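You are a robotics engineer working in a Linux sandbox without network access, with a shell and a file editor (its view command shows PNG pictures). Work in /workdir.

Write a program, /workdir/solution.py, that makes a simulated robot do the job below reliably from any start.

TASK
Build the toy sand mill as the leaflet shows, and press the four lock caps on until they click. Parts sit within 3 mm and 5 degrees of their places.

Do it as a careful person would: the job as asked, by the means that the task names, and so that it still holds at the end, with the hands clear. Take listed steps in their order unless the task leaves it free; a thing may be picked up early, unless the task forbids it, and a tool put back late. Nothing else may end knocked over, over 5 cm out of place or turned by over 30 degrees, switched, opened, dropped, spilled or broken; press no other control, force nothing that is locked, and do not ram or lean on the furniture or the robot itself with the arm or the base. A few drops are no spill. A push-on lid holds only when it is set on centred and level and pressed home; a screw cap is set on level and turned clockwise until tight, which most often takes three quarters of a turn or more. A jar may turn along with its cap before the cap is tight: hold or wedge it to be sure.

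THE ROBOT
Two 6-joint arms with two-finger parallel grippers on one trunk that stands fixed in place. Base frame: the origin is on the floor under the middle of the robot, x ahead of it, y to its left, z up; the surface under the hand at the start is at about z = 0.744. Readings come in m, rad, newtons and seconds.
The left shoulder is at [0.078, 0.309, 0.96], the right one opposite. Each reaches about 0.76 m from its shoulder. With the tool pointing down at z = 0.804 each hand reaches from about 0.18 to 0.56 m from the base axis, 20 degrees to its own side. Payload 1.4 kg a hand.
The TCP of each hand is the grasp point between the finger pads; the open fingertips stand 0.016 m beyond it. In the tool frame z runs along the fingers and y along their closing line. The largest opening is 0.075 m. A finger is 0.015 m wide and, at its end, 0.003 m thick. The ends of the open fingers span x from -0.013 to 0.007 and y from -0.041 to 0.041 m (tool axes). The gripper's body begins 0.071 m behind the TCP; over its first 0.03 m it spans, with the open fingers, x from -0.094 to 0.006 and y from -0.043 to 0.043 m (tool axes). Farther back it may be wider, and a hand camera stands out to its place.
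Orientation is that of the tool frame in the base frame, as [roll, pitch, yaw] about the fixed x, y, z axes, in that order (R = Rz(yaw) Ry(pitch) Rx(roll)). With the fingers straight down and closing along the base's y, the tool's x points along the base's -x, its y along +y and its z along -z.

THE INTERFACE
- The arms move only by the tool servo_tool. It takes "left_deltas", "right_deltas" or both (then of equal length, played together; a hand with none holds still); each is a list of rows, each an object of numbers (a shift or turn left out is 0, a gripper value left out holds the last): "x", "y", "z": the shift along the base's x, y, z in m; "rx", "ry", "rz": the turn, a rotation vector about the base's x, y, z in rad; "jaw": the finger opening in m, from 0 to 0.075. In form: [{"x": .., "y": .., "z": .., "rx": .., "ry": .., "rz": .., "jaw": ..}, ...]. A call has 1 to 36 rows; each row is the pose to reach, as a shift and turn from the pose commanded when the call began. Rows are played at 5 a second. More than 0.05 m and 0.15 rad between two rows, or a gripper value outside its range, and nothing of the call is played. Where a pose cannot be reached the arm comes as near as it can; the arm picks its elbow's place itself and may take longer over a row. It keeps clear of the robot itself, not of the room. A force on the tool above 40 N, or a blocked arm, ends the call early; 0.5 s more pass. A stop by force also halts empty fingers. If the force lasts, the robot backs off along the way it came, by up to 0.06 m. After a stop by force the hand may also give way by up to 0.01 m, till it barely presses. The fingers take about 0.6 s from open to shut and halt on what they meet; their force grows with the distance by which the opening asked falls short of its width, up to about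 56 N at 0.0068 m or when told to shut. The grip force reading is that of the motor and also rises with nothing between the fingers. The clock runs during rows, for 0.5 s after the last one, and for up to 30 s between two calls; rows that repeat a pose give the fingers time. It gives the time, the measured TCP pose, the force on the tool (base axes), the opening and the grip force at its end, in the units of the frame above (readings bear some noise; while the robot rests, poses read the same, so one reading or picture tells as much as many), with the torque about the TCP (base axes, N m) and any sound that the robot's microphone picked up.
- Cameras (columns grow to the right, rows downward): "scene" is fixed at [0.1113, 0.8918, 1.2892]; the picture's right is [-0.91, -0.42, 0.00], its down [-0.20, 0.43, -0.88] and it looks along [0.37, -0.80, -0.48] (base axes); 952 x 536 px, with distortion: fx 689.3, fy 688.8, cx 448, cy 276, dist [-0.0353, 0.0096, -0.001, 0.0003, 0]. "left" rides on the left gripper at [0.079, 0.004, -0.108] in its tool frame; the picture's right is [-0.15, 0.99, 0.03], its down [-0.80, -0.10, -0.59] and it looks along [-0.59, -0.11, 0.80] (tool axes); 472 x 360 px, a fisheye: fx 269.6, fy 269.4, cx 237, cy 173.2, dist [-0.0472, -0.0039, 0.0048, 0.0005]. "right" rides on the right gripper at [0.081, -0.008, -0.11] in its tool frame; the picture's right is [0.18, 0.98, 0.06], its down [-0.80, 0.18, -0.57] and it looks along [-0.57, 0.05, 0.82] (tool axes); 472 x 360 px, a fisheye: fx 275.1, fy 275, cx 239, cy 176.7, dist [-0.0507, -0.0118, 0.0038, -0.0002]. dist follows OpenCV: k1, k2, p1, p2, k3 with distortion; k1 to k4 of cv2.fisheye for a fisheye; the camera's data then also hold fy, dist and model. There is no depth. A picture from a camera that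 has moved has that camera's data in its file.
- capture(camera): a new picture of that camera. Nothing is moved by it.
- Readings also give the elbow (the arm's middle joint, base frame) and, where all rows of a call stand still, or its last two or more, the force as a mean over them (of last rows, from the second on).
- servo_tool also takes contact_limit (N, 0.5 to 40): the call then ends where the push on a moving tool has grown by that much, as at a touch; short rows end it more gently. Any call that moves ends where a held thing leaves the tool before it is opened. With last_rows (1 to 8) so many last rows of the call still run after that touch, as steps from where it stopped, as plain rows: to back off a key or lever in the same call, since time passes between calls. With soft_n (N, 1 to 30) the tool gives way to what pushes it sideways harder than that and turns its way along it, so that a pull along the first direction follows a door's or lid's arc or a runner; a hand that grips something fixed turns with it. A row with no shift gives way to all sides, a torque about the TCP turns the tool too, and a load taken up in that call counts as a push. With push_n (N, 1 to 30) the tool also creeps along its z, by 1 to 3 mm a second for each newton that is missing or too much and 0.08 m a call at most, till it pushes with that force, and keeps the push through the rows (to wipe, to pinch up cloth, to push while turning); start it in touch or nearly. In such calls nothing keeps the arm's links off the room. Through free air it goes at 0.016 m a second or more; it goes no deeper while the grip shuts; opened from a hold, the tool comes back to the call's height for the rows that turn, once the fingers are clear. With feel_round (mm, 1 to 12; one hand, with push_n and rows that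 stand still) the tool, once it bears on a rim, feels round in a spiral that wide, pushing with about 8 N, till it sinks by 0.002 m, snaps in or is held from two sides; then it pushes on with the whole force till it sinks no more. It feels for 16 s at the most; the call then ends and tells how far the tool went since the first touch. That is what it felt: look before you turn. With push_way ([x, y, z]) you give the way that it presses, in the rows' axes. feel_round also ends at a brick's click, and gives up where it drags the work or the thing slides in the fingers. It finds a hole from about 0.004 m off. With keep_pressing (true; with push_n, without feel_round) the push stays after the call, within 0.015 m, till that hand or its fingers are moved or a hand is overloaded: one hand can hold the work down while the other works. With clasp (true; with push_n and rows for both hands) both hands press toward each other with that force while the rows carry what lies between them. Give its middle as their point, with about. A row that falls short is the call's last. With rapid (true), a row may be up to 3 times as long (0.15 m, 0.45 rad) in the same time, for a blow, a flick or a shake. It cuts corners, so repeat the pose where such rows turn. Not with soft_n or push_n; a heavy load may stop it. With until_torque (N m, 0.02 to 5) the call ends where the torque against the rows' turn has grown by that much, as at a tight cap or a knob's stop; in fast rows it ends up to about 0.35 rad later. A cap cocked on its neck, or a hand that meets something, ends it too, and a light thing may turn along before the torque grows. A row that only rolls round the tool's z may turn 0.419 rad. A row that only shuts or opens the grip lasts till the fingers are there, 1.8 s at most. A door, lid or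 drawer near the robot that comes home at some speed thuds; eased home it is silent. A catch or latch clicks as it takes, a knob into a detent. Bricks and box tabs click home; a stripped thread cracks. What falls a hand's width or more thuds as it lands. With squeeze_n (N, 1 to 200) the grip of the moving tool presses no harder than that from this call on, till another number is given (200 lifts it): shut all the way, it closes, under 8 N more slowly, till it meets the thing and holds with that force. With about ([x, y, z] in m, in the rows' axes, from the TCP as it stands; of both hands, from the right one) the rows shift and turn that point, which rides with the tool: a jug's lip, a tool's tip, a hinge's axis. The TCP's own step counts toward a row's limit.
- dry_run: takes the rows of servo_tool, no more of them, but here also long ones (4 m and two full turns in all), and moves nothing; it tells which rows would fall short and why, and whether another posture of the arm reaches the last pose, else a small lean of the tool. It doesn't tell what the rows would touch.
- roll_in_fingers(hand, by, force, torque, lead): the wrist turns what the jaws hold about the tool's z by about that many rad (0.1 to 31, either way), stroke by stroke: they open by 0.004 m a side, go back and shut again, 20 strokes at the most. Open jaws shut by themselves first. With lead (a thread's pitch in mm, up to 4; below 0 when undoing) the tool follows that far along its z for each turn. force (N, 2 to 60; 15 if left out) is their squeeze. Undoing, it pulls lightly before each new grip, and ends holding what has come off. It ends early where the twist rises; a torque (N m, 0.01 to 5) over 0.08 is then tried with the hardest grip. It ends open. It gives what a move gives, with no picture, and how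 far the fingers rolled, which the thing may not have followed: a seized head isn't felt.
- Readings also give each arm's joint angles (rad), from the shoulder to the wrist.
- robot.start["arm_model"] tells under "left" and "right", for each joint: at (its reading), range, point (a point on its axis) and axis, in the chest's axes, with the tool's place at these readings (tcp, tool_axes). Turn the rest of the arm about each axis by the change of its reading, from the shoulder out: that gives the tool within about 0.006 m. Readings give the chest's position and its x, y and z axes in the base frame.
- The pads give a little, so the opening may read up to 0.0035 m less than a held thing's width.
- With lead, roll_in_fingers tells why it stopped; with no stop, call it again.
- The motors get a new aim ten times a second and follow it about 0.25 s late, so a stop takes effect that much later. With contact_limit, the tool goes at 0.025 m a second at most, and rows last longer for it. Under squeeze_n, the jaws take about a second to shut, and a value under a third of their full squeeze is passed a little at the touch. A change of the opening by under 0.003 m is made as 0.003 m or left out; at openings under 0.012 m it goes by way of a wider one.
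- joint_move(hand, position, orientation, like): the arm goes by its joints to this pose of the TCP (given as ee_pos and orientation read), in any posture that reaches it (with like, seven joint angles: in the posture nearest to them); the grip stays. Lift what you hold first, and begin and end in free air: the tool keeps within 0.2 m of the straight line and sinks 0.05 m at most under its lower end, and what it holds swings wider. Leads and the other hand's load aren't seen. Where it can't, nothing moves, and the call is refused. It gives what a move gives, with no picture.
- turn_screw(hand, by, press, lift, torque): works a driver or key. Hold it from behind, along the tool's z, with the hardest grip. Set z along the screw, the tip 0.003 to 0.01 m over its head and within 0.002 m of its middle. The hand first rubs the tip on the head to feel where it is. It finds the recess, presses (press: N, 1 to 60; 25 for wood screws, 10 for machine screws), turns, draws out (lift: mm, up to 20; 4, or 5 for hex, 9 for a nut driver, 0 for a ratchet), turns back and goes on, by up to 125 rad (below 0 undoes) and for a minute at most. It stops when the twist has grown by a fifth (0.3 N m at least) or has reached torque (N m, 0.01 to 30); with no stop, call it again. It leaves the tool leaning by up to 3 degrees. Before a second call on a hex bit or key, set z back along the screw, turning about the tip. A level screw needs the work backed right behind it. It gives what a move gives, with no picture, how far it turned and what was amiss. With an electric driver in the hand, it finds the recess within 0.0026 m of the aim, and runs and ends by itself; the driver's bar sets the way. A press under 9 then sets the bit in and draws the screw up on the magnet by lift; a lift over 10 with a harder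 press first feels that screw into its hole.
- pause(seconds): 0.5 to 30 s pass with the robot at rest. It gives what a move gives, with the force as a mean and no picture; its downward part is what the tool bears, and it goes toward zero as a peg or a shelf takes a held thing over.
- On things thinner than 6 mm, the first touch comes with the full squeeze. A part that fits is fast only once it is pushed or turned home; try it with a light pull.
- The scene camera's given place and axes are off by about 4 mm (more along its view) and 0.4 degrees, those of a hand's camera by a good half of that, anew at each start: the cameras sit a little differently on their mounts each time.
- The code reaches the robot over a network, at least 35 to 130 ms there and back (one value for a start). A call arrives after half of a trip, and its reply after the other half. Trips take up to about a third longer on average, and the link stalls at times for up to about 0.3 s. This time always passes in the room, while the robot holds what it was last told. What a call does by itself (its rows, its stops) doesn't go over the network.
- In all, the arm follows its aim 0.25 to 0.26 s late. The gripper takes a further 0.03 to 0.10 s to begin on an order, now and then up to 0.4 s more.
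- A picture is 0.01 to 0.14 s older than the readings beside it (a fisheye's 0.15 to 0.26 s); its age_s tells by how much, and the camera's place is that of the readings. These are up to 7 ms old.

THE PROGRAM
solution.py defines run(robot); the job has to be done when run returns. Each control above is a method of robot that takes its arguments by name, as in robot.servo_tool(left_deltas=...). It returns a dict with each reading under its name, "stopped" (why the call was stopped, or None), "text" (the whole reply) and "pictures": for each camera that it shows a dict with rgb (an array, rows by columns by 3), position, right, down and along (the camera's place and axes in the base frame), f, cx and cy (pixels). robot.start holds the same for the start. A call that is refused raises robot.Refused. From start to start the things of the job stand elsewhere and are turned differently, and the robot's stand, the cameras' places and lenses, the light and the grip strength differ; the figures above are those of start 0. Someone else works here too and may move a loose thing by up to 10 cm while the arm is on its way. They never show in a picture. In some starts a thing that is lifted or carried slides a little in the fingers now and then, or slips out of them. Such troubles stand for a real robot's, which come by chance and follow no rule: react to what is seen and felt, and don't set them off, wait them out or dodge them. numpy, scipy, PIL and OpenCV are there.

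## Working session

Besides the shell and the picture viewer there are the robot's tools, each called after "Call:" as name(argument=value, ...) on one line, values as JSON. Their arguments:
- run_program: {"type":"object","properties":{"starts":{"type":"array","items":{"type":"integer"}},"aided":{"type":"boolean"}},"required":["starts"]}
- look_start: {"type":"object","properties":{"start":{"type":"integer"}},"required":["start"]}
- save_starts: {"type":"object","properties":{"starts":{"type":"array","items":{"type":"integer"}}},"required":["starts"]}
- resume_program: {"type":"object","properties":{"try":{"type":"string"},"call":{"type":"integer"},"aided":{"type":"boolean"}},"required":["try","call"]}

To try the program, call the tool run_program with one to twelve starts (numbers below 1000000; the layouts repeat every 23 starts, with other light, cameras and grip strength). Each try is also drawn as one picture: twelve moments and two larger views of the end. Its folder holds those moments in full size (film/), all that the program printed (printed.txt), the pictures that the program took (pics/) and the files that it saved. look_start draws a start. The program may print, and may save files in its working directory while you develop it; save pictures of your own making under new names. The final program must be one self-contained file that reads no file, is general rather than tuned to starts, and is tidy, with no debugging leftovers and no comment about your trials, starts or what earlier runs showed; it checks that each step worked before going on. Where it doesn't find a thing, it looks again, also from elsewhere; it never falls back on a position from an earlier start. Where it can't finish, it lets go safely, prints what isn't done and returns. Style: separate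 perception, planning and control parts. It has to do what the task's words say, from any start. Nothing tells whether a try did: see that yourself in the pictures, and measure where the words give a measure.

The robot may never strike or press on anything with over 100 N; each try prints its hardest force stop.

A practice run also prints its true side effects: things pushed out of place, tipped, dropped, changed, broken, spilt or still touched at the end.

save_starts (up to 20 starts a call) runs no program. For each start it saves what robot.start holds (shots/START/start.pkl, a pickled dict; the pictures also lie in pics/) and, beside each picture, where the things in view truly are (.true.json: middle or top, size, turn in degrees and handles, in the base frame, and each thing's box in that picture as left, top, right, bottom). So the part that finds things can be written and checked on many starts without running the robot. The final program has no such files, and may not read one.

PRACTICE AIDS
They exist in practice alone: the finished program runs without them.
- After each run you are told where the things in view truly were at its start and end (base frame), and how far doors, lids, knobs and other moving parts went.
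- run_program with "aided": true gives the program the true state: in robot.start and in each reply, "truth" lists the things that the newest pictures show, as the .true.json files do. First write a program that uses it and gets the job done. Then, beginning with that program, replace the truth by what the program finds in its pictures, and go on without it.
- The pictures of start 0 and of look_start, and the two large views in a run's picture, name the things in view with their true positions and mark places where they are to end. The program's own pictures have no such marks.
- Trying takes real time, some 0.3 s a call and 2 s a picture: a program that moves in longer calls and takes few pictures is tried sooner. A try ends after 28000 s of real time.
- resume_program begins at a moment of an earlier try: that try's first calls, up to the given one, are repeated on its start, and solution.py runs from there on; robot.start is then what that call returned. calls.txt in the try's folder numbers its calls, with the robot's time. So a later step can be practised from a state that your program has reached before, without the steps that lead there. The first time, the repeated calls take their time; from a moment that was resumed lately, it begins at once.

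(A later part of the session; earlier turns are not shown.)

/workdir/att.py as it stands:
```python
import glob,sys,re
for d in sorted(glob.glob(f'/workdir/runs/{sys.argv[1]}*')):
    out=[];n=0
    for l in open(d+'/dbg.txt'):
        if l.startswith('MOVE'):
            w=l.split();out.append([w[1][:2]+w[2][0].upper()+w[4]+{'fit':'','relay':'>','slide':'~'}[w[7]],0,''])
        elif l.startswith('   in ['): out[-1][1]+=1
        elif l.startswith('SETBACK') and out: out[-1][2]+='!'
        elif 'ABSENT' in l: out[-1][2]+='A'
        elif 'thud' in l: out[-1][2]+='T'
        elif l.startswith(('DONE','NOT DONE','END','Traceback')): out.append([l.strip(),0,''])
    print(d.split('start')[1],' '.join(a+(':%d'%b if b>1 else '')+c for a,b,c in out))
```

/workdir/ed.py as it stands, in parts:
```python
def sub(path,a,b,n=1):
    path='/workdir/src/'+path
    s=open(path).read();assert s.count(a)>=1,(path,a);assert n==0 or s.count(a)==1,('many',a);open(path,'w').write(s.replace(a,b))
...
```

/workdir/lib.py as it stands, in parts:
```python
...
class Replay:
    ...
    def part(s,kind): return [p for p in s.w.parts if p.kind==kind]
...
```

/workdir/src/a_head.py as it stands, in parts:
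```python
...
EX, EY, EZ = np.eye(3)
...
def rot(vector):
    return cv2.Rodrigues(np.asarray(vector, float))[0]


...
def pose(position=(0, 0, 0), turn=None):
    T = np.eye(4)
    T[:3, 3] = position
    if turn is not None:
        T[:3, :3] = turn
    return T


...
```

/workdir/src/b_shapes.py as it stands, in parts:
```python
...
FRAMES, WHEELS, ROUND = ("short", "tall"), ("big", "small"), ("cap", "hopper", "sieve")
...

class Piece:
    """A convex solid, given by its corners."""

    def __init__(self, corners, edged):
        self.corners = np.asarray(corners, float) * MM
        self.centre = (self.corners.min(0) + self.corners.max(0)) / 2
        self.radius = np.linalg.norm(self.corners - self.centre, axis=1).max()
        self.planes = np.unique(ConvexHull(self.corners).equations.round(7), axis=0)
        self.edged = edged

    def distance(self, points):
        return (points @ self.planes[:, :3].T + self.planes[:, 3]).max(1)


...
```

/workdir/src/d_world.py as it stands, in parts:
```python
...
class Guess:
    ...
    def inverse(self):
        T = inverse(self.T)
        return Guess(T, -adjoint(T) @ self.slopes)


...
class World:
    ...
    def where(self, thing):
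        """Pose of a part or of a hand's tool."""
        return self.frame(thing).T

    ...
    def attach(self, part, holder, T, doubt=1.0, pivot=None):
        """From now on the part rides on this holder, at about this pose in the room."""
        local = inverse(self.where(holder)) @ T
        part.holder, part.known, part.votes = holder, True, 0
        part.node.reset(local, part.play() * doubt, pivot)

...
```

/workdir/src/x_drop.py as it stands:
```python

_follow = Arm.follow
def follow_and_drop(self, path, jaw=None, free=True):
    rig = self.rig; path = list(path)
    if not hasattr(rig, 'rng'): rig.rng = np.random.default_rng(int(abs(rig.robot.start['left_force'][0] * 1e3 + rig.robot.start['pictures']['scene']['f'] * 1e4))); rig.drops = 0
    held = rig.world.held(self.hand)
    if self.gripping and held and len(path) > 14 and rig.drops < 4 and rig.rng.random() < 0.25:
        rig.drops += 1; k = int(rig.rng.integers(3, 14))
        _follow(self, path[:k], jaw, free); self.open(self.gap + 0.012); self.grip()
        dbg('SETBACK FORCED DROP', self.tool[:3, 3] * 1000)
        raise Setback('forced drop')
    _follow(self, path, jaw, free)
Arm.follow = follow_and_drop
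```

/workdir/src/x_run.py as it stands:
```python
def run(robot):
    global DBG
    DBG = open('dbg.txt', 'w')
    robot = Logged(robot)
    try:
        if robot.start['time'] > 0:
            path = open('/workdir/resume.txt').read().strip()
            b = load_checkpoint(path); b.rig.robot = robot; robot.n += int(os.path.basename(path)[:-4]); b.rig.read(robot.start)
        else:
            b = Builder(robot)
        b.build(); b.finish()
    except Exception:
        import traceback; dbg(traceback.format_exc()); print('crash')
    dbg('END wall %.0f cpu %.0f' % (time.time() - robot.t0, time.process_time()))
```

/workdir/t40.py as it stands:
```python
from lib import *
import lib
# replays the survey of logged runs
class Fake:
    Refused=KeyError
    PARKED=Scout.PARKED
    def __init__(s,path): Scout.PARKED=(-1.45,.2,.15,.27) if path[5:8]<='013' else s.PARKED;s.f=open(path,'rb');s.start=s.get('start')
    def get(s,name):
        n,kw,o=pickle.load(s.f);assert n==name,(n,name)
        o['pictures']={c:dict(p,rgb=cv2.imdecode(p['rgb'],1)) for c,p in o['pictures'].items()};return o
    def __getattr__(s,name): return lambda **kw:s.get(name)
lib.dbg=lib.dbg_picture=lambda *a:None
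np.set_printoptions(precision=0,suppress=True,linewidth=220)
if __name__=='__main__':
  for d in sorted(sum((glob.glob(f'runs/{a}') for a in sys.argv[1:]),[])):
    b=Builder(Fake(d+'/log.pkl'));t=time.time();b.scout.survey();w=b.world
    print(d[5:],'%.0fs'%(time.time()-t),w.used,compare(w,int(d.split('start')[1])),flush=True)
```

```bash
cd /workdir && sed -n 30,40p src/b_shapes.py && python3 - <<'E'
from ed import *
sub('b_shapes.py','''

class Piece:''','''

def unrolled(kind, T):
    """Of the poses in which a wheel looks the same, the most upright one. Other parts keep their pose."""
    rolls = np.radians(np.arange(0, 360 if kind in WHEELS else 1, 45))
    return max((T @ pose(turn=rot(EY * roll)) for roll in rolls), key=lambda twin: twin[2, 2])


class Piece:''')
sub('d_world.py','''        local = inverse(self.where(holder)) @ T
''','''        local = inverse(self.where(holder)) @ (unrolled(part.kind, T) if holder is None else T)
''')
E
./mk.sh src/x_dbg.py src/x_drop.py src/x_run.py && python3 t40.py 016_start3
```

```text
def lean_of(kind, T):
    """How far a part at this pose leans from the way it stands in the mill."""
    return math.asin(min(abs(T[2, 1]), 1)) if kind in WHEELS else math.acos(np.clip(T[2, 2], -1, 1))


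def symmetries(kind):
    count = 24 if kind in ROUND else 2
    return np.array([pose(turn=rot(EZ * 2 * math.pi * k / count)) for k in range(count)])

016_start3 6s 220 missing [] dz 0.1 ds 0.0048 gauge 7.1mm 0.9929 worst 0.9 mm (tall) yaw 0.7
```

Call:
run_program(starts=[0,4,6,9,10,12,13,14], aided=true)

```text
start 0: the program ran to its end; ended at 804 s after 318 calls; force stops 0; side effects: mill small on the floor; picture: runs/020_start0/film.png
truly, at the start (base frame, m): mill base middle [0.445, 0.115, 0.756], turned 86.0 degrees; short side frame middle [0.636, 0.216, 0.778], turned -39.0 degrees; short side frame middle [0.557, 0.429, 0.778], turned -177.0 degrees; big paddle wheel middle [0.702, -0.279, 0.778], turned 176.0 degrees; tall side frame middle [0.481, 0.292, 0.793], turned -94.0 degrees; tall side frame middle [0.552, 0.32, 0.793], turned -105.0 degrees; small paddle wheel middle [0.325, 0.208, 0.769], turned 13.0 degrees; top deck middle [0.515, -0.144, 0.755], turned -50.0 degrees; sand hopper middle [0.347, 0.348, 0.771], turned 26.0 degrees; hopper sieve middle [0.485, -0.26, 0.755], turned -42.0 degrees; lock cap middle [0.365, -0.206, 0.752], turned 38.0 degrees; lock cap middle [0.385, -0.132, 0.752], turned -153.0 degrees; lock cap middle [0.603, -0.322, 0.752], turned 87.0 degrees; lock cap middle [0.347, 0.054, 0.752], turned 90.0 degrees
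truly, at the end (base frame, m): mill base middle [0.446, 0.116, 0.756], turned 85.0 degrees; short side frame middle [0.48, 0.113, 0.79], turned -95.0 degrees; short side frame middle [0.412, 0.118, 0.79], turned 85.0 degrees; big paddle wheel middle [0.445, 0.116, 0.796], turned -95.0 degrees; tall side frame middle [0.481, 0.113, 0.86], turned 85.0 degrees; tall side frame middle [0.412, 0.119, 0.86], turned 85.0 degrees; top deck middle [0.515, -0.144, 0.755], turned -50.0 degrees; sand hopper middle [0.347, 0.348, 0.771], turned 26.0 degrees; hopper sieve middle [0.485, -0.26, 0.755], turned -42.0 degrees; lock cap middle [0.365, -0.206, 0.752], turned 38.0 degrees; lock cap middle [0.385, -0.132, 0.752], turned -153.0 degrees; lock cap middle [0.603, -0.322, 0.752], turned 87.0 degrees; lock cap middle [0.347, 0.054, 0.752], turned 90.0 degrees
Setback: forced drop
Setback: forced drop
Setback: no way is seen to fit a small paddle wheel
Setback: no way is seen to fit a small paddle wheel
Setback: no way is seen to fit a small paddle wheel
Setback: no way is seen to fit a small paddle wheel
Setback: no way is seen to fit a small paddle wheel
Setback: no way is seen to fit a small paddle wheel
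Setback: no way is seen to fit a small paddle wheel
Setback: no way is seen to fit a small paddle wheel
Setback: no way is seen to fit a small paddle wheel
Not fitted: small paddle wheel, top deck, lock cap, lock cap, lock cap, lock cap, sand hopper, hopper sieve

start 4: the program ran to its end; ended at 1300 s after 651 calls; force stops 0; side effects: none; picture: runs/020_start4/film.png
truly, at the start (base frame, m): mill base middle [0.535, 0.224, 0.762], turned -175.0 degrees; short side frame middle [0.531, 0.437, 0.784], turned -56.0 degrees; short side frame middle [0.281, 0.247, 0.784], turned -21.0 degrees; big paddle wheel middle [0.232, 0.501, 0.784], turned -25.0 degrees; tall side frame middle [0.452, 0.602, 0.798], turned 90.0 degrees; tall side frame middle [0.315, 0.463, 0.798], turned -58.0 degrees; small paddle wheel middle [0.42, 0.488, 0.775], turned -66.0 degrees; top deck middle [0.616, -0.013, 0.76], turned 137.0 degrees; sand hopper middle [0.266, -0.141, 0.776], turned -131.0 degrees; hopper sieve middle [0.398, 0.013, 0.761], turned -65.0 degrees; lock cap middle [0.435, -0.272, 0.758], turned -35.0 degrees; lock cap middle [0.358, 0.175, 0.758], turned 102.0 degrees; lock cap middle [0.279, -0.031, 0.758], turned 144.0 degrees; lock cap middle [0.346, 0.112, 0.758], turned 16.0 degrees
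truly, at the end (base frame, m): mill base middle [0.536, 0.224, 0.762], turned -174.0 degrees; short side frame middle [0.533, 0.257, 0.795], turned 6.0 degrees; short side frame middle [0.539, 0.19, 0.795], turned 6.0 degrees; big paddle wheel middle [0.536, 0.223, 0.802], turned 6.0 degrees; tall side frame middle [0.533, 0.258, 0.865], turned 6.0 degrees; tall side frame middle [0.54, 0.19, 0.865], turned -174.0 degrees; small paddle wheel middle [0.536, 0.223, 0.867], turned -174.0 degrees; top deck middle [0.536, 0.224, 0.908], turned -174.0 degrees; sand hopper middle [0.535, 0.223, 0.931], turned -85.0 degrees; hopper sieve middle [0.535, 0.223, 0.962], turned -26.0 degrees; lock cap middle [0.495, 0.254, 0.912], turned 123.0 degrees; lock cap middle [0.502, 0.186, 0.912], turned -135.0 degrees; lock cap middle [0.571, 0.262, 0.912], turned -144.0 degrees; lock cap middle [0.577, 0.194, 0.912], turned 8.0 degrees
Setback: forced drop
Setback: forced drop
Setback: forced drop
Setback: forced drop
The sand mill is built, and all four caps clicked.

start 6: the program ran to its end; ended at 602 s after 207 calls; force stops 0; side effects: mill big on the floor; picture: runs/020_start6/film.png
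truly, at the start (base frame, m): mill base middle [0.379, 0.051, 0.762], turned -69.0 degrees; short side frame middle [0.526, 0.27, 0.784], turned 114.0 degrees; short side frame middle [0.441, 0.329, 0.784], turned -109.0 degrees; big paddle wheel middle [0.229, 0.439, 0.784], turned 34.0 degrees; tall side frame middle [0.567, 0.419, 0.799], turned 38.0 degrees; tall side frame middle [0.38, 0.272, 0.799], turned 106.0 degrees; small paddle wheel middle [0.246, 0.329, 0.775], turned 99.0 degrees; top deck middle [0.556, 0.006, 0.76], turned 17.0 degrees; sand hopper middle [0.334, -0.116, 0.777], turned 128.0 degrees; hopper sieve middle [0.361, -0.354, 0.761], turned 140.0 degrees; lock cap middle [0.421, -0.087, 0.758], turned -34.0 degrees; lock cap middle [0.405, -0.159, 0.758], turned -109.0 degrees; lock cap middle [0.246, -0.083, 0.758], turned 165.0 degrees; lock cap middle [0.265, 0.014, 0.758], turned 178.0 degrees; leaflet middle [0.731, 0.15, 0.882], turned -85.0 degrees
truly, at the end (base frame, m): mill base middle [0.378, 0.051, 0.762], turned -69.0 degrees; short side frame middle [0.346, 0.039, 0.796], turned 111.0 degrees; short side frame middle [0.411, 0.064, 0.796], turned 111.0 degrees; tall side frame middle [0.567, 0.419, 0.799], turned 38.0 degrees; tall side frame middle [0.38, 0.272, 0.799], turned 106.0 degrees; small paddle wheel middle [0.246, 0.329, 0.775], turned 99.0 degrees; top deck middle [0.556, 0.006, 0.76], turned 17.0 degrees; sand hopper middle [0.334, -0.116, 0.777], turned 128.0 degrees; hopper sieve middle [0.361, -0.354, 0.761], turned 140.0 degrees; lock cap middle [0.421, -0.087, 0.758], turned -34.0 degrees; lock cap middle [0.405, -0.159, 0.758], turned -109.0 degrees; lock cap middle [0.246, -0.083, 0.758], turned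 165.0 degrees; lock cap middle [0.265, 0.014, 0.758], turned 178.0 degrees
Setback: forced drop
Setback: no way is seen to fit a big paddle wheel
Setback: no way is seen to fit a big paddle wheel
Setback: no way is seen to fit a big paddle wheel
Setback: no way is seen to fit a big paddle wheel
Setback: no way is seen to fit a big paddle wheel
Setback: no way is seen to fit a big paddle wheel
Setback: no way is seen to fit a big paddle wheel
Setback: no way is seen to fit a big paddle wheel
Setback: no way is seen to fit a big paddle wheel
Not fitted: big paddle wheel, tall side frame, tall side frame, small paddle wheel, top deck, lock cap, lock cap, lock cap, lock cap, sand hopper, hopper sieve

start 9: the program ran to its end; ended at 1613 s after 649 calls; force stops 0; side effects: none; picture: runs/020_start9/film.png
truly, at the start (base frame, m): mill base middle [0.503, 0.052, 0.753], turned 11.0 degrees; short side frame middle [0.649, 0.346, 0.775], turned 77.0 degrees; short side frame middle [0.316, 0.229, 0.775], turned -105.0 degrees; big paddle wheel middle [0.363, -0.165, 0.774], turned 160.0 degrees; tall side frame middle [0.473, 0.321, 0.789], turned -89.0 degrees; tall side frame middle [0.6, 0.386, 0.789], turned 62.0 degrees; small paddle wheel middle [0.548, 0.579, 0.766], turned -178.0 degrees; top deck middle [0.57, -0.244, 0.751], turned -114.0 degrees; sand hopper middle [0.362, 0.531, 0.767], turned 175.0 degrees; hopper sieve middle [0.659, -0.032, 0.752], turned 72.0 degrees; lock cap middle [0.322, -0.264, 0.749], turned 164.0 degrees; lock cap middle [0.483, -0.135, 0.749], turned 13.0 degrees; lock cap middle [0.3, -0.026, 0.749], turned 9.0 degrees; lock cap middle [0.569, -0.158, 0.749], turned 37.0 degrees
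truly, at the end (base frame, m): mill base middle [0.502, 0.053, 0.753], turned 12.0 degrees; short side frame middle [0.508, 0.019, 0.786], turned 12.0 degrees; short side frame middle [0.495, 0.087, 0.786], turned -168.0 degrees; big paddle wheel middle [0.502, 0.053, 0.793], turned -169.0 degrees; tall side frame middle [0.495, 0.086, 0.855], turned -168.0 degrees; tall side frame middle [0.508, 0.019, 0.855], turned 12.0 degrees; small paddle wheel middle [0.502, 0.053, 0.858], turned -169.0 degrees; top deck middle [0.502, 0.053, 0.899], turned -169.0 degrees; sand hopper middle [0.362, 0.531, 0.767], turned 175.0 degrees; hopper sieve middle [0.659, -0.032, 0.752], turned 72.0 degrees; lock cap middle [0.545, 0.027, 0.903], turned -169.0 degrees; lock cap middle [0.642, 0.079, 0.749], turned -90.0 degrees; lock cap middle [0.532, 0.094, 0.903], turned 75.0 degrees; lock cap middle [0.471, 0.012, 0.903], turned 34.0 degrees
Setback: forced drop
Setback: forced drop
Setback: forced drop
Setback: forced drop
Setback: no way is seen to fit a lock cap
Setback: no way is seen to fit a lock cap
Setback: no way is seen to fit a lock cap
Setback: no way is seen to fit a lock cap
Setback: no way is seen to fit a lock cap
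Setback: no way is seen to fit a lock cap
Setback: no way is seen to fit a lock cap
Setback: no way is seen to fit a lock cap
Setback: no way is seen to fit a lock cap
Setback: no way is seen to fit a lock cap
Not fitted: lock cap, sand hopper, hopper sieve

start 10: the program ran to its end; ended at 1348 s after 602 calls; force stops 0; side effects: none; picture: runs/020_start10/film.png
truly, at the start (base frame, m): mill base middle [0.504, 0.019, 0.753], turned -18.0 degrees; short side frame middle [0.5, 0.254, 0.776], turned 91.0 degrees; short side frame middle [0.645, 0.191, 0.776], turned 76.0 degrees; big paddle wheel middle [0.372, 0.337, 0.775], turned 141.0 degrees; tall side frame middle [0.576, 0.432, 0.79], turned 74.0 degrees; tall side frame middle [0.591, 0.272, 0.79], turned -72.0 degrees; small paddle wheel middle [0.433, -0.342, 0.766], turned 67.0 degrees; top deck middle [0.573, -0.141, 0.751], turned -94.0 degrees; sand hopper middle [0.366, -0.27, 0.768], turned -1.0 degrees; hopper sieve middle [0.341, 0.002, 0.752], turned -56.0 degrees; lock cap middle [0.253, -0.341, 0.749], turned 94.0 degrees; lock cap middle [0.529, -0.307, 0.749], turned 13.0 degrees; lock cap middle [0.4, 0.188, 0.749], turned -124.0 degrees; lock cap middle [0.341, -0.155, 0.749], turned 119.0 degrees
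truly, at the end (base frame, m): mill base middle [0.505, 0.018, 0.753], turned -18.0 degrees; short side frame middle [0.495, -0.015, 0.787], turned 162.0 degrees; short side frame middle [0.516, 0.051, 0.787], turned -18.0 degrees; big paddle wheel middle [0.506, 0.018, 0.794], turned 162.0 degrees; tall side frame middle [0.495, -0.015, 0.858], turned -18.0 degrees; tall side frame middle [0.516, 0.051, 0.858], turned -18.0 degrees; small paddle wheel middle [0.506, 0.017, 0.861], turned -18.0 degrees; top deck middle [0.506, 0.018, 0.903], turned -18.0 degrees; sand hopper middle [0.365, -0.268, 0.768], turned -2.0 degrees; hopper sieve middle [0.341, 0.002, 0.752], turned -56.0 degrees; lock cap middle [0.532, -0.027, 0.906], turned 20.0 degrees; lock cap middle [0.479, 0.063, 0.906], turned -130.0 degrees; lock cap middle [0.553, 0.039, 0.906], turned -15.0 degrees
Setback: forced drop
Setback: forced drop
Setback: forced drop
Setback: forced drop
Setback: no way is seen to fit a lock cap
Setback: no way is seen to fit a lock cap
Setback: no way is seen to fit a lock cap
Setback: no way is seen to fit a lock cap
Setback: no way is seen to fit a lock cap
Setback: no way is seen to fit a lock cap
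Setback: no way is seen to fit a lock cap
Setback: no way is seen to fit a lock cap
Setback: no way is seen to fit a lock cap
Not fitted: lock cap, sand hopper, hopper sieve

start 12: the program ran to its end; ended at 1512 s after 706 calls; force stops 0; side effects: none; picture: runs/020_start12/film.png
truly, at the start (base frame, m): mill base middle [0.381, 0.071, 0.752], turned -166.0 degrees; short side frame middle [0.597, 0.304, 0.775], turned -84.0 degrees; short side frame middle [0.441, 0.301, 0.775], turned 90.0 degrees; big paddle wheel middle [0.603, -0.207, 0.774], turned 140.0 degrees; tall side frame middle [0.54, 0.222, 0.79], turned -169.0 degrees; tall side frame middle [0.543, 0.386, 0.79], turned 108.0 degrees; small paddle wheel middle [0.3, -0.165, 0.765], turned 34.0 degrees; top deck middle [0.429, -0.097, 0.75], turned -178.0 degrees; sand hopper middle [0.351, 0.354, 0.767], turned -125.0 degrees; hopper sieve middle [0.395, -0.276, 0.751], turned -85.0 degrees; lock cap middle [0.445, -0.219, 0.748], turned 146.0 degrees; lock cap middle [0.241, -0.241, 0.748], turned -35.0 degrees; lock cap middle [0.303, -0.245, 0.748], turned 133.0 degrees; lock cap middle [0.55, 0.013, 0.748], turned 34.0 degrees
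truly, at the end (base frame, m): mill base middle [0.381, 0.071, 0.752], turned -166.0 degrees; short side frame middle [0.39, 0.037, 0.787], turned -166.0 degrees; short side frame middle [0.372, 0.106, 0.787], turned 14.0 degrees; big paddle wheel middle [0.382, 0.071, 0.793], turned -166.0 degrees; tall side frame middle [0.372, 0.106, 0.859], turned -165.0 degrees; tall side frame middle [0.39, 0.036, 0.859], turned -166.0 degrees; small paddle wheel middle [0.381, 0.07, 0.862], turned 15.0 degrees; top deck middle [0.381, 0.071, 0.905], turned -165.0 degrees; sand hopper middle [0.382, 0.071, 0.928], turned -153.0 degrees; hopper sieve middle [0.381, 0.071, 0.961], turned -18.0 degrees; lock cap middle [0.352, 0.027, 0.908], turned -179.0 degrees; lock cap middle [0.411, 0.116, 0.908], turned 54.0 degrees; lock cap middle [0.334, 0.096, 0.908], turned -78.0 degrees; lock cap middle [0.429, 0.046, 0.908], turned 21.0 degrees
Setback: forced drop
Setback: forced drop
Setback: the top deck isn't where it was
Setback: no way is seen to fit a top deck
Setback: the fingers missed the top deck
Setback: stopped in row 9 (right hand): the held thing left the tool; the commanded pose is now the measured one
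Setback: the lock cap isn't where it was
Setback: forced drop
Setback: forced drop
The sand mill is built, and all four caps clicked.

start 13: the program ran to its end; ended at 1264 s after 660 calls; force stops 0; side effects: none; picture: runs/020_start13/film.png
truly, at the start (base frame, m): mill base middle [0.497, 0.311, 0.761], turned -174.0 degrees; short side frame middle [0.336, 0.638, 0.783], turned 11.0 degrees; short side frame middle [0.347, 0.741, 0.783], turned 144.0 degrees; big paddle wheel middle [0.513, -0.019, 0.782], turned 112.0 degrees; tall side frame middle [0.46, 0.465, 0.797], turned -103.0 degrees; tall side frame middle [0.564, 0.501, 0.797], turned -91.0 degrees; small paddle wheel middle [0.313, 0.161, 0.773], turned -15.0 degrees; top deck middle [0.502, 0.143, 0.759], turned 2.0 degrees; sand hopper middle [0.309, 0.353, 0.775], turned -163.0 degrees; hopper sieve middle [0.315, -0.033, 0.76], turned -140.0 degrees; lock cap middle [0.264, -0.156, 0.756], turned 153.0 degrees; lock cap middle [0.34, 0.261, 0.756], turned 12.0 degrees; lock cap middle [0.265, 0.085, 0.756], turned -75.0 degrees; lock cap middle [0.213, 0.102, 0.756], turned -137.0 degrees
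truly, at the end (base frame, m): mill base middle [0.498, 0.311, 0.761], turned -174.0 degrees; short side frame middle [0.493, 0.345, 0.794], turned 6.0 degrees; short side frame middle [0.501, 0.277, 0.794], turned 6.0 degrees; big paddle wheel middle [0.497, 0.31, 0.8], turned -174.0 degrees; tall side frame middle [0.493, 0.345, 0.863], turned -174.0 degrees; tall side frame middle [0.501, 0.276, 0.863], turned -174.0 degrees; small paddle wheel middle [0.498, 0.31, 0.866], turned 6.0 degrees; top deck middle [0.496, 0.31, 0.907], turned 6.0 degrees; sand hopper middle [0.496, 0.31, 0.93], turned 93.0 degrees; hopper sieve middle [0.497, 0.31, 0.962], turned -77.0 degrees; lock cap middle [0.531, 0.349, 0.911], turned -130.0 degrees; lock cap middle [0.463, 0.272, 0.911], turned -22.0 degrees; lock cap middle [0.539, 0.281, 0.911], turned 17.0 degrees; lock cap middle [0.455, 0.34, 0.911], turned 20.0 degrees
Setback: the big paddle wheel isn't where it was
Setback: forced drop
Setback: forced drop
Setback: forced drop
Setback: the big paddle wheel has shifted in the fingers
Setback: stopped in row 9 (left hand): the held thing left the tool; the commanded pose is now the measured one
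Setback: the tall side frame isn't where it was
Setback: forced drop
Setback: the tall side frame isn't where it was
The sand mill is built, and all four caps clicked.

start 14: the program ran to its end; ended at 696 s after 280 calls; force stops 0; side effects: mill small on the floor; picture: runs/020_start14/film.png
truly, at the start (base frame, m): mill base middle [0.545, 0.191, 0.758], turned -71.0 degrees; short side frame middle [0.656, 0.414, 0.781], turned -74.0 degrees; short side frame middle [0.536, 0.415, 0.781], turned -110.0 degrees; big paddle wheel middle [0.408, 0.533, 0.781], turned -150.0 degrees; tall side frame middle [0.662, 0.249, 0.796], turned 129.0 degrees; tall side frame middle [0.551, 0.581, 0.796], turned 135.0 degrees; small paddle wheel middle [0.386, 0.287, 0.772], turned 56.0 degrees; top deck middle [0.668, 0.05, 0.756], turned -71.0 degrees; sand hopper middle [0.663, -0.16, 0.773], turned -165.0 degrees; hopper sieve middle [0.555, -0.24, 0.757], turned -37.0 degrees; lock cap middle [0.344, 0.161, 0.754], turned 14.0 degrees; lock cap middle [0.494, 0.046, 0.754], turned 125.0 degrees; lock cap middle [0.439, 0.135, 0.754], turned 78.0 degrees; lock cap middle [0.408, -0.02, 0.754], turned -135.0 degrees
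truly, at the end (base frame, m): mill base middle [0.545, 0.191, 0.758], turned -71.0 degrees; short side frame middle [0.578, 0.203, 0.793], turned -70.0 degrees; short side frame middle [0.511, 0.179, 0.793], turned 110.0 degrees; big paddle wheel middle [0.545, 0.19, 0.8], turned 110.0 degrees; tall side frame middle [0.578, 0.203, 0.866], turned 110.0 degrees; tall side frame middle [0.511, 0.179, 0.866], turned 110.0 degrees; top deck middle [0.668, 0.05, 0.756], turned -71.0 degrees; sand hopper middle [0.663, -0.16, 0.773], turned -165.0 degrees; hopper sieve middle [0.555, -0.24, 0.757], turned -37.0 degrees; lock cap middle [0.344, 0.161, 0.754], turned 14.0 degrees; lock cap middle [0.494, 0.046, 0.754], turned 125.0 degrees; lock cap middle [0.439, 0.135, 0.754], turned 78.0 degrees; lock cap middle [0.408, -0.02, 0.754], turned -135.0 degrees
Setback: forced drop
Setback: no way is seen to fit a small paddle wheel
Setback: no way is seen to fit a small paddle wheel
Setback: no way is seen to fit a small paddle wheel
Setback: no way is seen to fit a small paddle wheel
Setback: no way is seen to fit a small paddle wheel
Setback: no way is seen to fit a small paddle wheel
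Setback: no way is seen to fit a small paddle wheel
Setback: no way is seen to fit a small paddle wheel
Setback: no way is seen to fit a small paddle wheel
Not fitted: small paddle wheel, top deck, lock cap, lock cap, lock cap, lock cap, sand hopper, hopper sieve
```

```bash
cd /workdir && cp bak/solution_017.py solution.py; cp -r src bak/src_020; python3 att.py 020; f(){ grep -E "^MOVE|SETBACK|examined|!!" runs/020_start$1/dbg.txt | sed 's/  */ /g; s/wall.*//' | cut -c1-150; }; for s in 0 6 14 10 9; do echo == $s; f $s | tac | awk '{print} /FORCED/{k=1} k&&/^MOVE/{exit}' | tac | head -n 9; done
```

```text
0 shL20 shL20!! shL20 biR38 taL20 taL20 smL10T!!!!!!!!!!! NOT DONE ['small paddle wheel', 'top deck', 'lock cap', 'lock cap', 'lock cap', 'lock cap', 'sand hopper', 'hopper sieve'] [] END wall 702 cpu 121
10 shL20:2 shL38> shL20 biL20 taL20 taL20 smR30!! smR30 deR30T!! deR30 caR30 caL20 caL30!! caR-37> caL-22> caL30 caR20T!!!!!!!!!!! NOT DONE ['lock cap', 'sand hopper', 'hopper sieve'] [] END wall 1279 cpu 185
12 shL20 shL20 biR30 taL20 taL20 smR20 deR20T!! deL20T!! deL0>!! deR30>! deR38 caL30 caR20 caR30T! caL38> caR38>! caL-12>T!! caR20> caL50> caL20 caR20 hoL20 siR30T!! siR30 DONE [] [] END wall 1418 cpu 176
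13 shL20 shL20 biL30! biL45> biL10T!! biL10A!! biL20!! biL0A! biL-0 taL20> taL-22>T! taL50>! taL50>T!! taL50>! taL45> taL20 taL20 smL10 deL20 caL20 caL20 caL10 caL-0 hoL20 siL20 DONE [] [] END wall 1338 cpu 198
14 shL20 shL38 biL20 taL30 taL30 smL20T!!!!!!!!!!! NOT DONE ['small paddle wheel', 'top deck', 'lock cap', 'lock cap', 'lock cap', 'lock cap', 'sand hopper', 'hopper sieve'] [] END wall 588 cpu 102
4 shL20 shL10 biL10 taL20 taL20 smL20T!! smL30 deL38 caL30 caL30 caL20T!! caL-22> caL20 caR20> caL20T!! caR20> caL38>!! caL-37> caR-22> caL20 hoL30 siL30 DONE [] [] END wall 1291 cpu 156
6 shL20 shL10 biL10T!!!!!!!!!!! NOT DONE ['big paddle wheel', 'tall side frame', 'tall side frame', 'small paddle wheel', 'top deck', 'lock cap', 'lock cap', 'lock cap', 'lock cap', 'sand hopper', 'hopper sieve'] [] END wall 465 cpu 90
9 shL20 shL30 biL20!! biL30 taL20 taL20 smL20 deR38 caL30 caL38T!! caL45>T!! caL30>T!! caL38:3 caR30!!!!!!!!!! NOT DONE ['lock cap', 'sand hopper', 'hopper sieve'] [] END wall 1452 cpu 211
== 0
MOVE small left tilt 10 width 32 fit cost 1.5 [326.9 208.3 771.4] -> [448.2 118.1 864.9] call 182 
 !! 193 ['heard: thud, thud']
SETBACK FORCED DROP [356.1 193.9 926. ]
SETBACK forced drop
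 examined small False [358. 194. 771.9] lean 0 [([-0.374, 0.751, 0.034], 90)]
 examined small False [447.9 117.6 811.2] lean 0 []
 examined small False [358. 194. 772.1] lean 0 []
 examined small False [447.8 117.6 811.5] lean 0 []
SETBACK no way is seen to fit a small paddle wheel
== 6
MOVE big left tilt 10 width 33 fit cost 1.3 [233.1 434.1 785.1] -> [381.1 47.7 804.2] call 75 
 !! 87 ['heard: thud, thud']
SETBACK FORCED DROP [275.7 417.5 876.3]
SETBACK forced drop
 examined big False [280. 419.2 785.3] lean 0 []
 examined big False [381.2 47.8 786.4] lean 0 []
 examined big False [280. 419.2 785.2] lean 0 [([-0.075, 0.518, 0.045], 119)]
 examined big False [381.1 47.7 786.2] lean 0 [([-0.075, 0.518, 0.045], 119)]
SETBACK no way is seen to fit a big paddle wheel
== 14
MOVE small left tilt 20 width 34 fit cost 1.6 [388.7 286.6 770.3] -> [546.2 191.4 867.8] call 149 
 !! 160 ['heard: thud, thud']
SETBACK FORCED DROP [424.8 259.6 956. ]
SETBACK forced drop
 examined small False [429. 263. 770.4] lean 0 []
 examined small False [546.8 190.4 811.7] lean 0 []
 examined small False [429. 263. 770.5] lean 0 []
 examined small False [546.8 190.4 811.6] lean 0 []
SETBACK no way is seen to fit a small paddle wheel
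== 10
MOVE cap right tilt 20 width 18 fit cost 2.2 [ 253.4 -342.3 744.4] -> [457.6 -6. 901.4] call 472 
 !! 487 ['heard: thud']
SETBACK FORCED DROP [ 358.8 -289.1 877.5]
SETBACK forced drop
 examined cap False [ 358.5 -291.1 752.2] lean 0 [([0.365, -0.268, 0.753], 1)]
 examined cap False [508.9 16.8 858.1] lean 0 [([0.553, 0.039, 0.906], 0)]
 examined cap False [ 358.5 -291.1 752.2] lean 0 [([0.365, -0.268, 0.753], 1)]
 examined cap False [509. 16.7 858.1] lean 0 [([0.532, -0.027, 0.906], 0)]
SETBACK no way is seen to fit a lock cap
== 9
MOVE cap left tilt 30 width 15 relay cost 3.7 [634.6 149.4 751.4] -> [355.3 -14.7 752.5] call 334 
 !! 345 ['heard: thud']
SETBACK FORCED DROP [621.7 108.7 977.4]
SETBACK forced drop
 examined cap True [644.5 80.9 752.5] lean 90 [([0.642, 0.079, 0.749], 90)]
 examined cap True [645.1 80.5 752. ] lean 90 [([0.642, 0.079, 0.749], 90)]
MOVE cap left tilt 38 width 18 fit cost 2.4 [ 326.7 -260.3 743.7] -> [549.9 29.3 897. ] call 363 
 !! 419 ['heard: snap']
MOVE cap right tilt 30 width 18 fit cost 1.1 [ 571.7 -155.3 743.8] -> [475.8 13.9 897.8] call 423 
```

```bash
cd /workdir && ls && cat mk.sh final.sh && wc -l src/*.py && ls bak && ls runs | tail -30
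```

```text
__pycache__
att.py
bak
cal.pkl
cal.py
cases.py
cs
d.sh
dev.py
dims.json
ed.py
final.sh
g.py
gm.py
gz.py
kin.pkl
layouts.pkl
lib.py
mk.sh
mv.sh
o1
o2
o3
o4
p.py
pics
plot.py
r62.sh
runs
shots
solution.py
src
st.py
start0
sv
t1.py
t10.py
t11.py
t12.py
t13.py
t14.py
t15.py
t16.py
t17.py
t18.py
t19.py
t2.py
t20.py
t21.py
t22.py
t23.py
t24.py
t25.py
t26.py
t27.py
t28.py
t29.py
t3.py
t30.py
t31.py
t32.py
t33.py
t34.py
t35.py
t36.py
t37.py
t38.py
t39.py
t4.py
t40.py
t41.py
t42.py
t43.py
t44.py
t45.py
t46.py
t47.py
t48.py
t49.py
t5.py
t50.py
t51.py
t52.py
t53.py
t54.py
t55.py
t56.py
t57.py
t58.py
t6.py
t60.py
t61.py
t62.py
t63.py
t64.py
t65.py
t66.py
t67.py
t68.py
t69.py
t7.py
t70.py
t71.py
t72.py
t73.py
t74.py
t8.py
t9.py
tools.py
v
#!/bin/bash
# mk.sh dev-tail : builds a dev solution
cat $(ls src/[a-h]_*.py | grep -v dev) src/x_log.py "$@" > solution.py && python3 -m py_compile solution.py
#!/bin/bash
# builds the final solution
cat $(ls src/[a-h]_*.py | grep -v dev) | grep -v '# dev$' > solution.py && python3 -m py_compile solution.py && grep -n "dbg\|# dev\|open(\"\|open('" solution.py; wc -l solution.py
   181 src/a_head.py
   200 src/b_shapes.py
    97 src/b_shapes_dev.py
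   211 src/c_vis_dev.py
   307 src/c_vision.py
   811 src/d_world.py
    19 src/e0.py
    39 src/e1.py
    27 src/e2.py
    51 src/e3.py
   571 src/e_plan.py
   172 src/f_control.py
   492 src/g_task.py
     6 src/h_run.py
    39 src/x_dbg.py
    13 src/x_drop.py
    26 src/x_log.py
    14 src/x_run.py
  3276 total
solution_017.py
src_008
src_009
src_010
src_011
src_013
src_015
src_016
src_018
src_020
015_start62
015_start80
015_start86
016_start0
016_start1
016_start2
016_start3
016_start4
016_start6
016_start7
016_start9
017_start101
017_start102
017_start104
017_start105
018_start0
018_start1
018_start2
018_start3
018_start4
018_start7
019_start3
020_start0
020_start10
020_start12
020_start13
020_start14
020_start4
020_start6
020_start9
```

```bash
cd /workdir && cat src/h_run.py src/x_run.py src/x_dbg.py && cat mv.sh att.py
```

```text
def run(robot):
    builder = Builder(robot)
    builder.build()
    builder.finish()
def run(robot):
    global DBG
    DBG = open('dbg.txt', 'w')
    robot = Logged(robot)
    try:
        if robot.start['time'] > 0:
            path = open('/workdir/resume.txt').read().strip()
            b = load_checkpoint(path); b.rig.robot = robot; robot.n += int(os.path.basename(path)[:-4]); b.rig.read(robot.start)
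        else:
            b = Builder(robot)
        b.build(); b.finish()
    except Exception:
        import traceback; dbg(traceback.format_exc()); print('crash')
    dbg('END wall %.0f cpu %.0f' % (time.time() - robot.t0, time.process_time()))

np.set_printoptions(precision=1, suppress=True, linewidth=200)
def dbg(*a): print(*a, flush=True, file=DBG)
def dbg_picture(rig, pic, watched):
    w = rig.world; now = w.postures; w.postures = pic.postures; cam, th = w.view(pic); w.postures = now
    B = [(kd, inverse(pic.camera) @ cam @ T if kd in KIT else T, s) for kd, T, s in w.bodies(th)]
    ol = Outline(pic, B, range(len(B))); k = 2; im = cv2.resize(pic.rgb, None, fx=k, fy=k, interpolation=cv2.INTER_CUBIC)
    for p in ol.pixel: cv2.circle(im, tuple(((p + .5) * k * 16 - 8).astype(int).tolist()), 12, (0, 255, 255), -1, cv2.LINE_AA, 4)
    rig.npic = getattr(rig, 'npic', 0) + 1; os.makedirs('o', exist_ok=True)
    if pic.name == 'scene' and watched:
        im = cv2.getRectSubPix(im, (944, 720), tuple(map(float, 2 * pic.locate(w.where(watched[0])[None, :3, 3])[0])))
    cv2.imwrite('o/%03d.jpg' % rig.npic, im[:, :, ::-1], [1, 85])
    dbg('      pic', rig.npic, pic.name, ' '.join('%s %d/%.2f' % (p.kind, *pic.matches.get(p, (0, 0))) for p in dict.fromkeys(watched)))
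def dbg_move(b, m):
    t = b.world.where(m.part) @ m.hold.T
    dbg('MOVE', m.part.kind, m.hand, 'tilt %.0f' % np.degrees(np.arctan2(-t[2, 0], -t[2, 2])), 'width %.0f' % (m.hold.width * 1000), m.action, 'cost %.1f' % m.cost, b.world.where(m.part)[:3, 3] * 1000, '->', m.goal[:3, 3] * 1000, 'call', b.rig.robot.n - 1, 'wall %.0f cpu %.0f' % (time.time() - b.rig.robot.t0, time.process_time()))
def dbg_truth(b, part):
    th = b.rig.robot.out.get('truth')
    if not th: return
    base = [t for t in th if t['name'] == 'mill base']; c = b.world.where(part)[:3, 3]
    own = sorted((t for t in th if t['name'] == NAMES[part.kind]), key=lambda t: np.linalg.norm(t['centre'][:2] - c[:2]))
    if base and own:
        B = pose(base[0]['centre'][:2] + [base[0]['foot_top_z'][0]], rot(EZ * np.radians(base[0]['yaw']))); t = own[0]
        dbg('   TRUTH', apply(inverse(B), t['centre']) * 1000 / b.world.scale, 'z', (np.array(t['foot_top_z']) - B[2, 3]) * 1000 / b.world.scale, 'yaw', wrap(t['yaw'] - base[0]['yaw'], 180), 'tilt', t['tilt'], 'base', base[0]['centre'], base[0]['yaw'])
def dbg_checkpoint(b):
    r = b.rig.robot; b.rig.robot = None; os.makedirs('ck', exist_ok=True)
    class P(pickle.Pickler):
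        def persistent_id(self, o):
            if isinstance(o, Shape): return 'S' + [k for k, v in SHAPES.items() if v is o][0]
            if isinstance(o, type) and globals().get(o.__name__) is o: return 'C' + o.__name__
    with open('ck/%d.pkl' % (r.n - 1), 'wb') as f: P(f).dump(b)
    b.rig.robot = r
def load_checkpoint(path):
    class U(pickle.Unpickler):
        def persistent_load(self, k): return SHAPES[k[1:]] if k[0] == 'S' else globals()[k[1:]]
    b = U(open(path, 'rb')).load(); b.world.rng = np.random.default_rng(0); return b
def dbg_true(b, part):
    own = sorted((t for t in b.rig.robot.out.get('truth') or [] if t['name'] == NAMES[part.kind]), key=lambda t: np.linalg.norm(t['centre'] - b.world.middle(part)))
    return [(t['centre'], t['tilt']) for t in own[:1]]
#!/bin/bash
# mv.sh run n [exclude] : the n-th move's log
awk -v n=$2 '/^MOVE/{k++} k==n' runs/$1/dbg.txt | grep -Ev "${3:-^$}" | sed 's/  */ /g; s/array//g' | cut -c1-${W:-160}
import glob,sys,re
for d in sorted(glob.glob(f'/workdir/runs/{sys.argv[1]}*')):
    out=[];n=0
    for l in open(d+'/dbg.txt'):
        if l.startswith('MOVE'):
            w=l.split();out.append([w[1][:2]+w[2][0].upper()+w[4]+{'fit':'','relay':'>','slide':'~'}[w[7]],0,''])
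        elif l.startswith('   in ['): out[-1][1]+=1
        elif l.startswith('SETBACK') and out: out[-1][2]+='!'
        elif 'ABSENT' in l: out[-1][2]+='A'
        elif 'thud' in l: out[-1][2]+='T'
        elif l.startswith(('DONE','NOT DONE','END','Traceback')): out.append([l.strip(),0,''])
    print(d.split('start')[1],' '.join(a+(':%d'%b if b>1 else '')+c for a,b,c in out))
```

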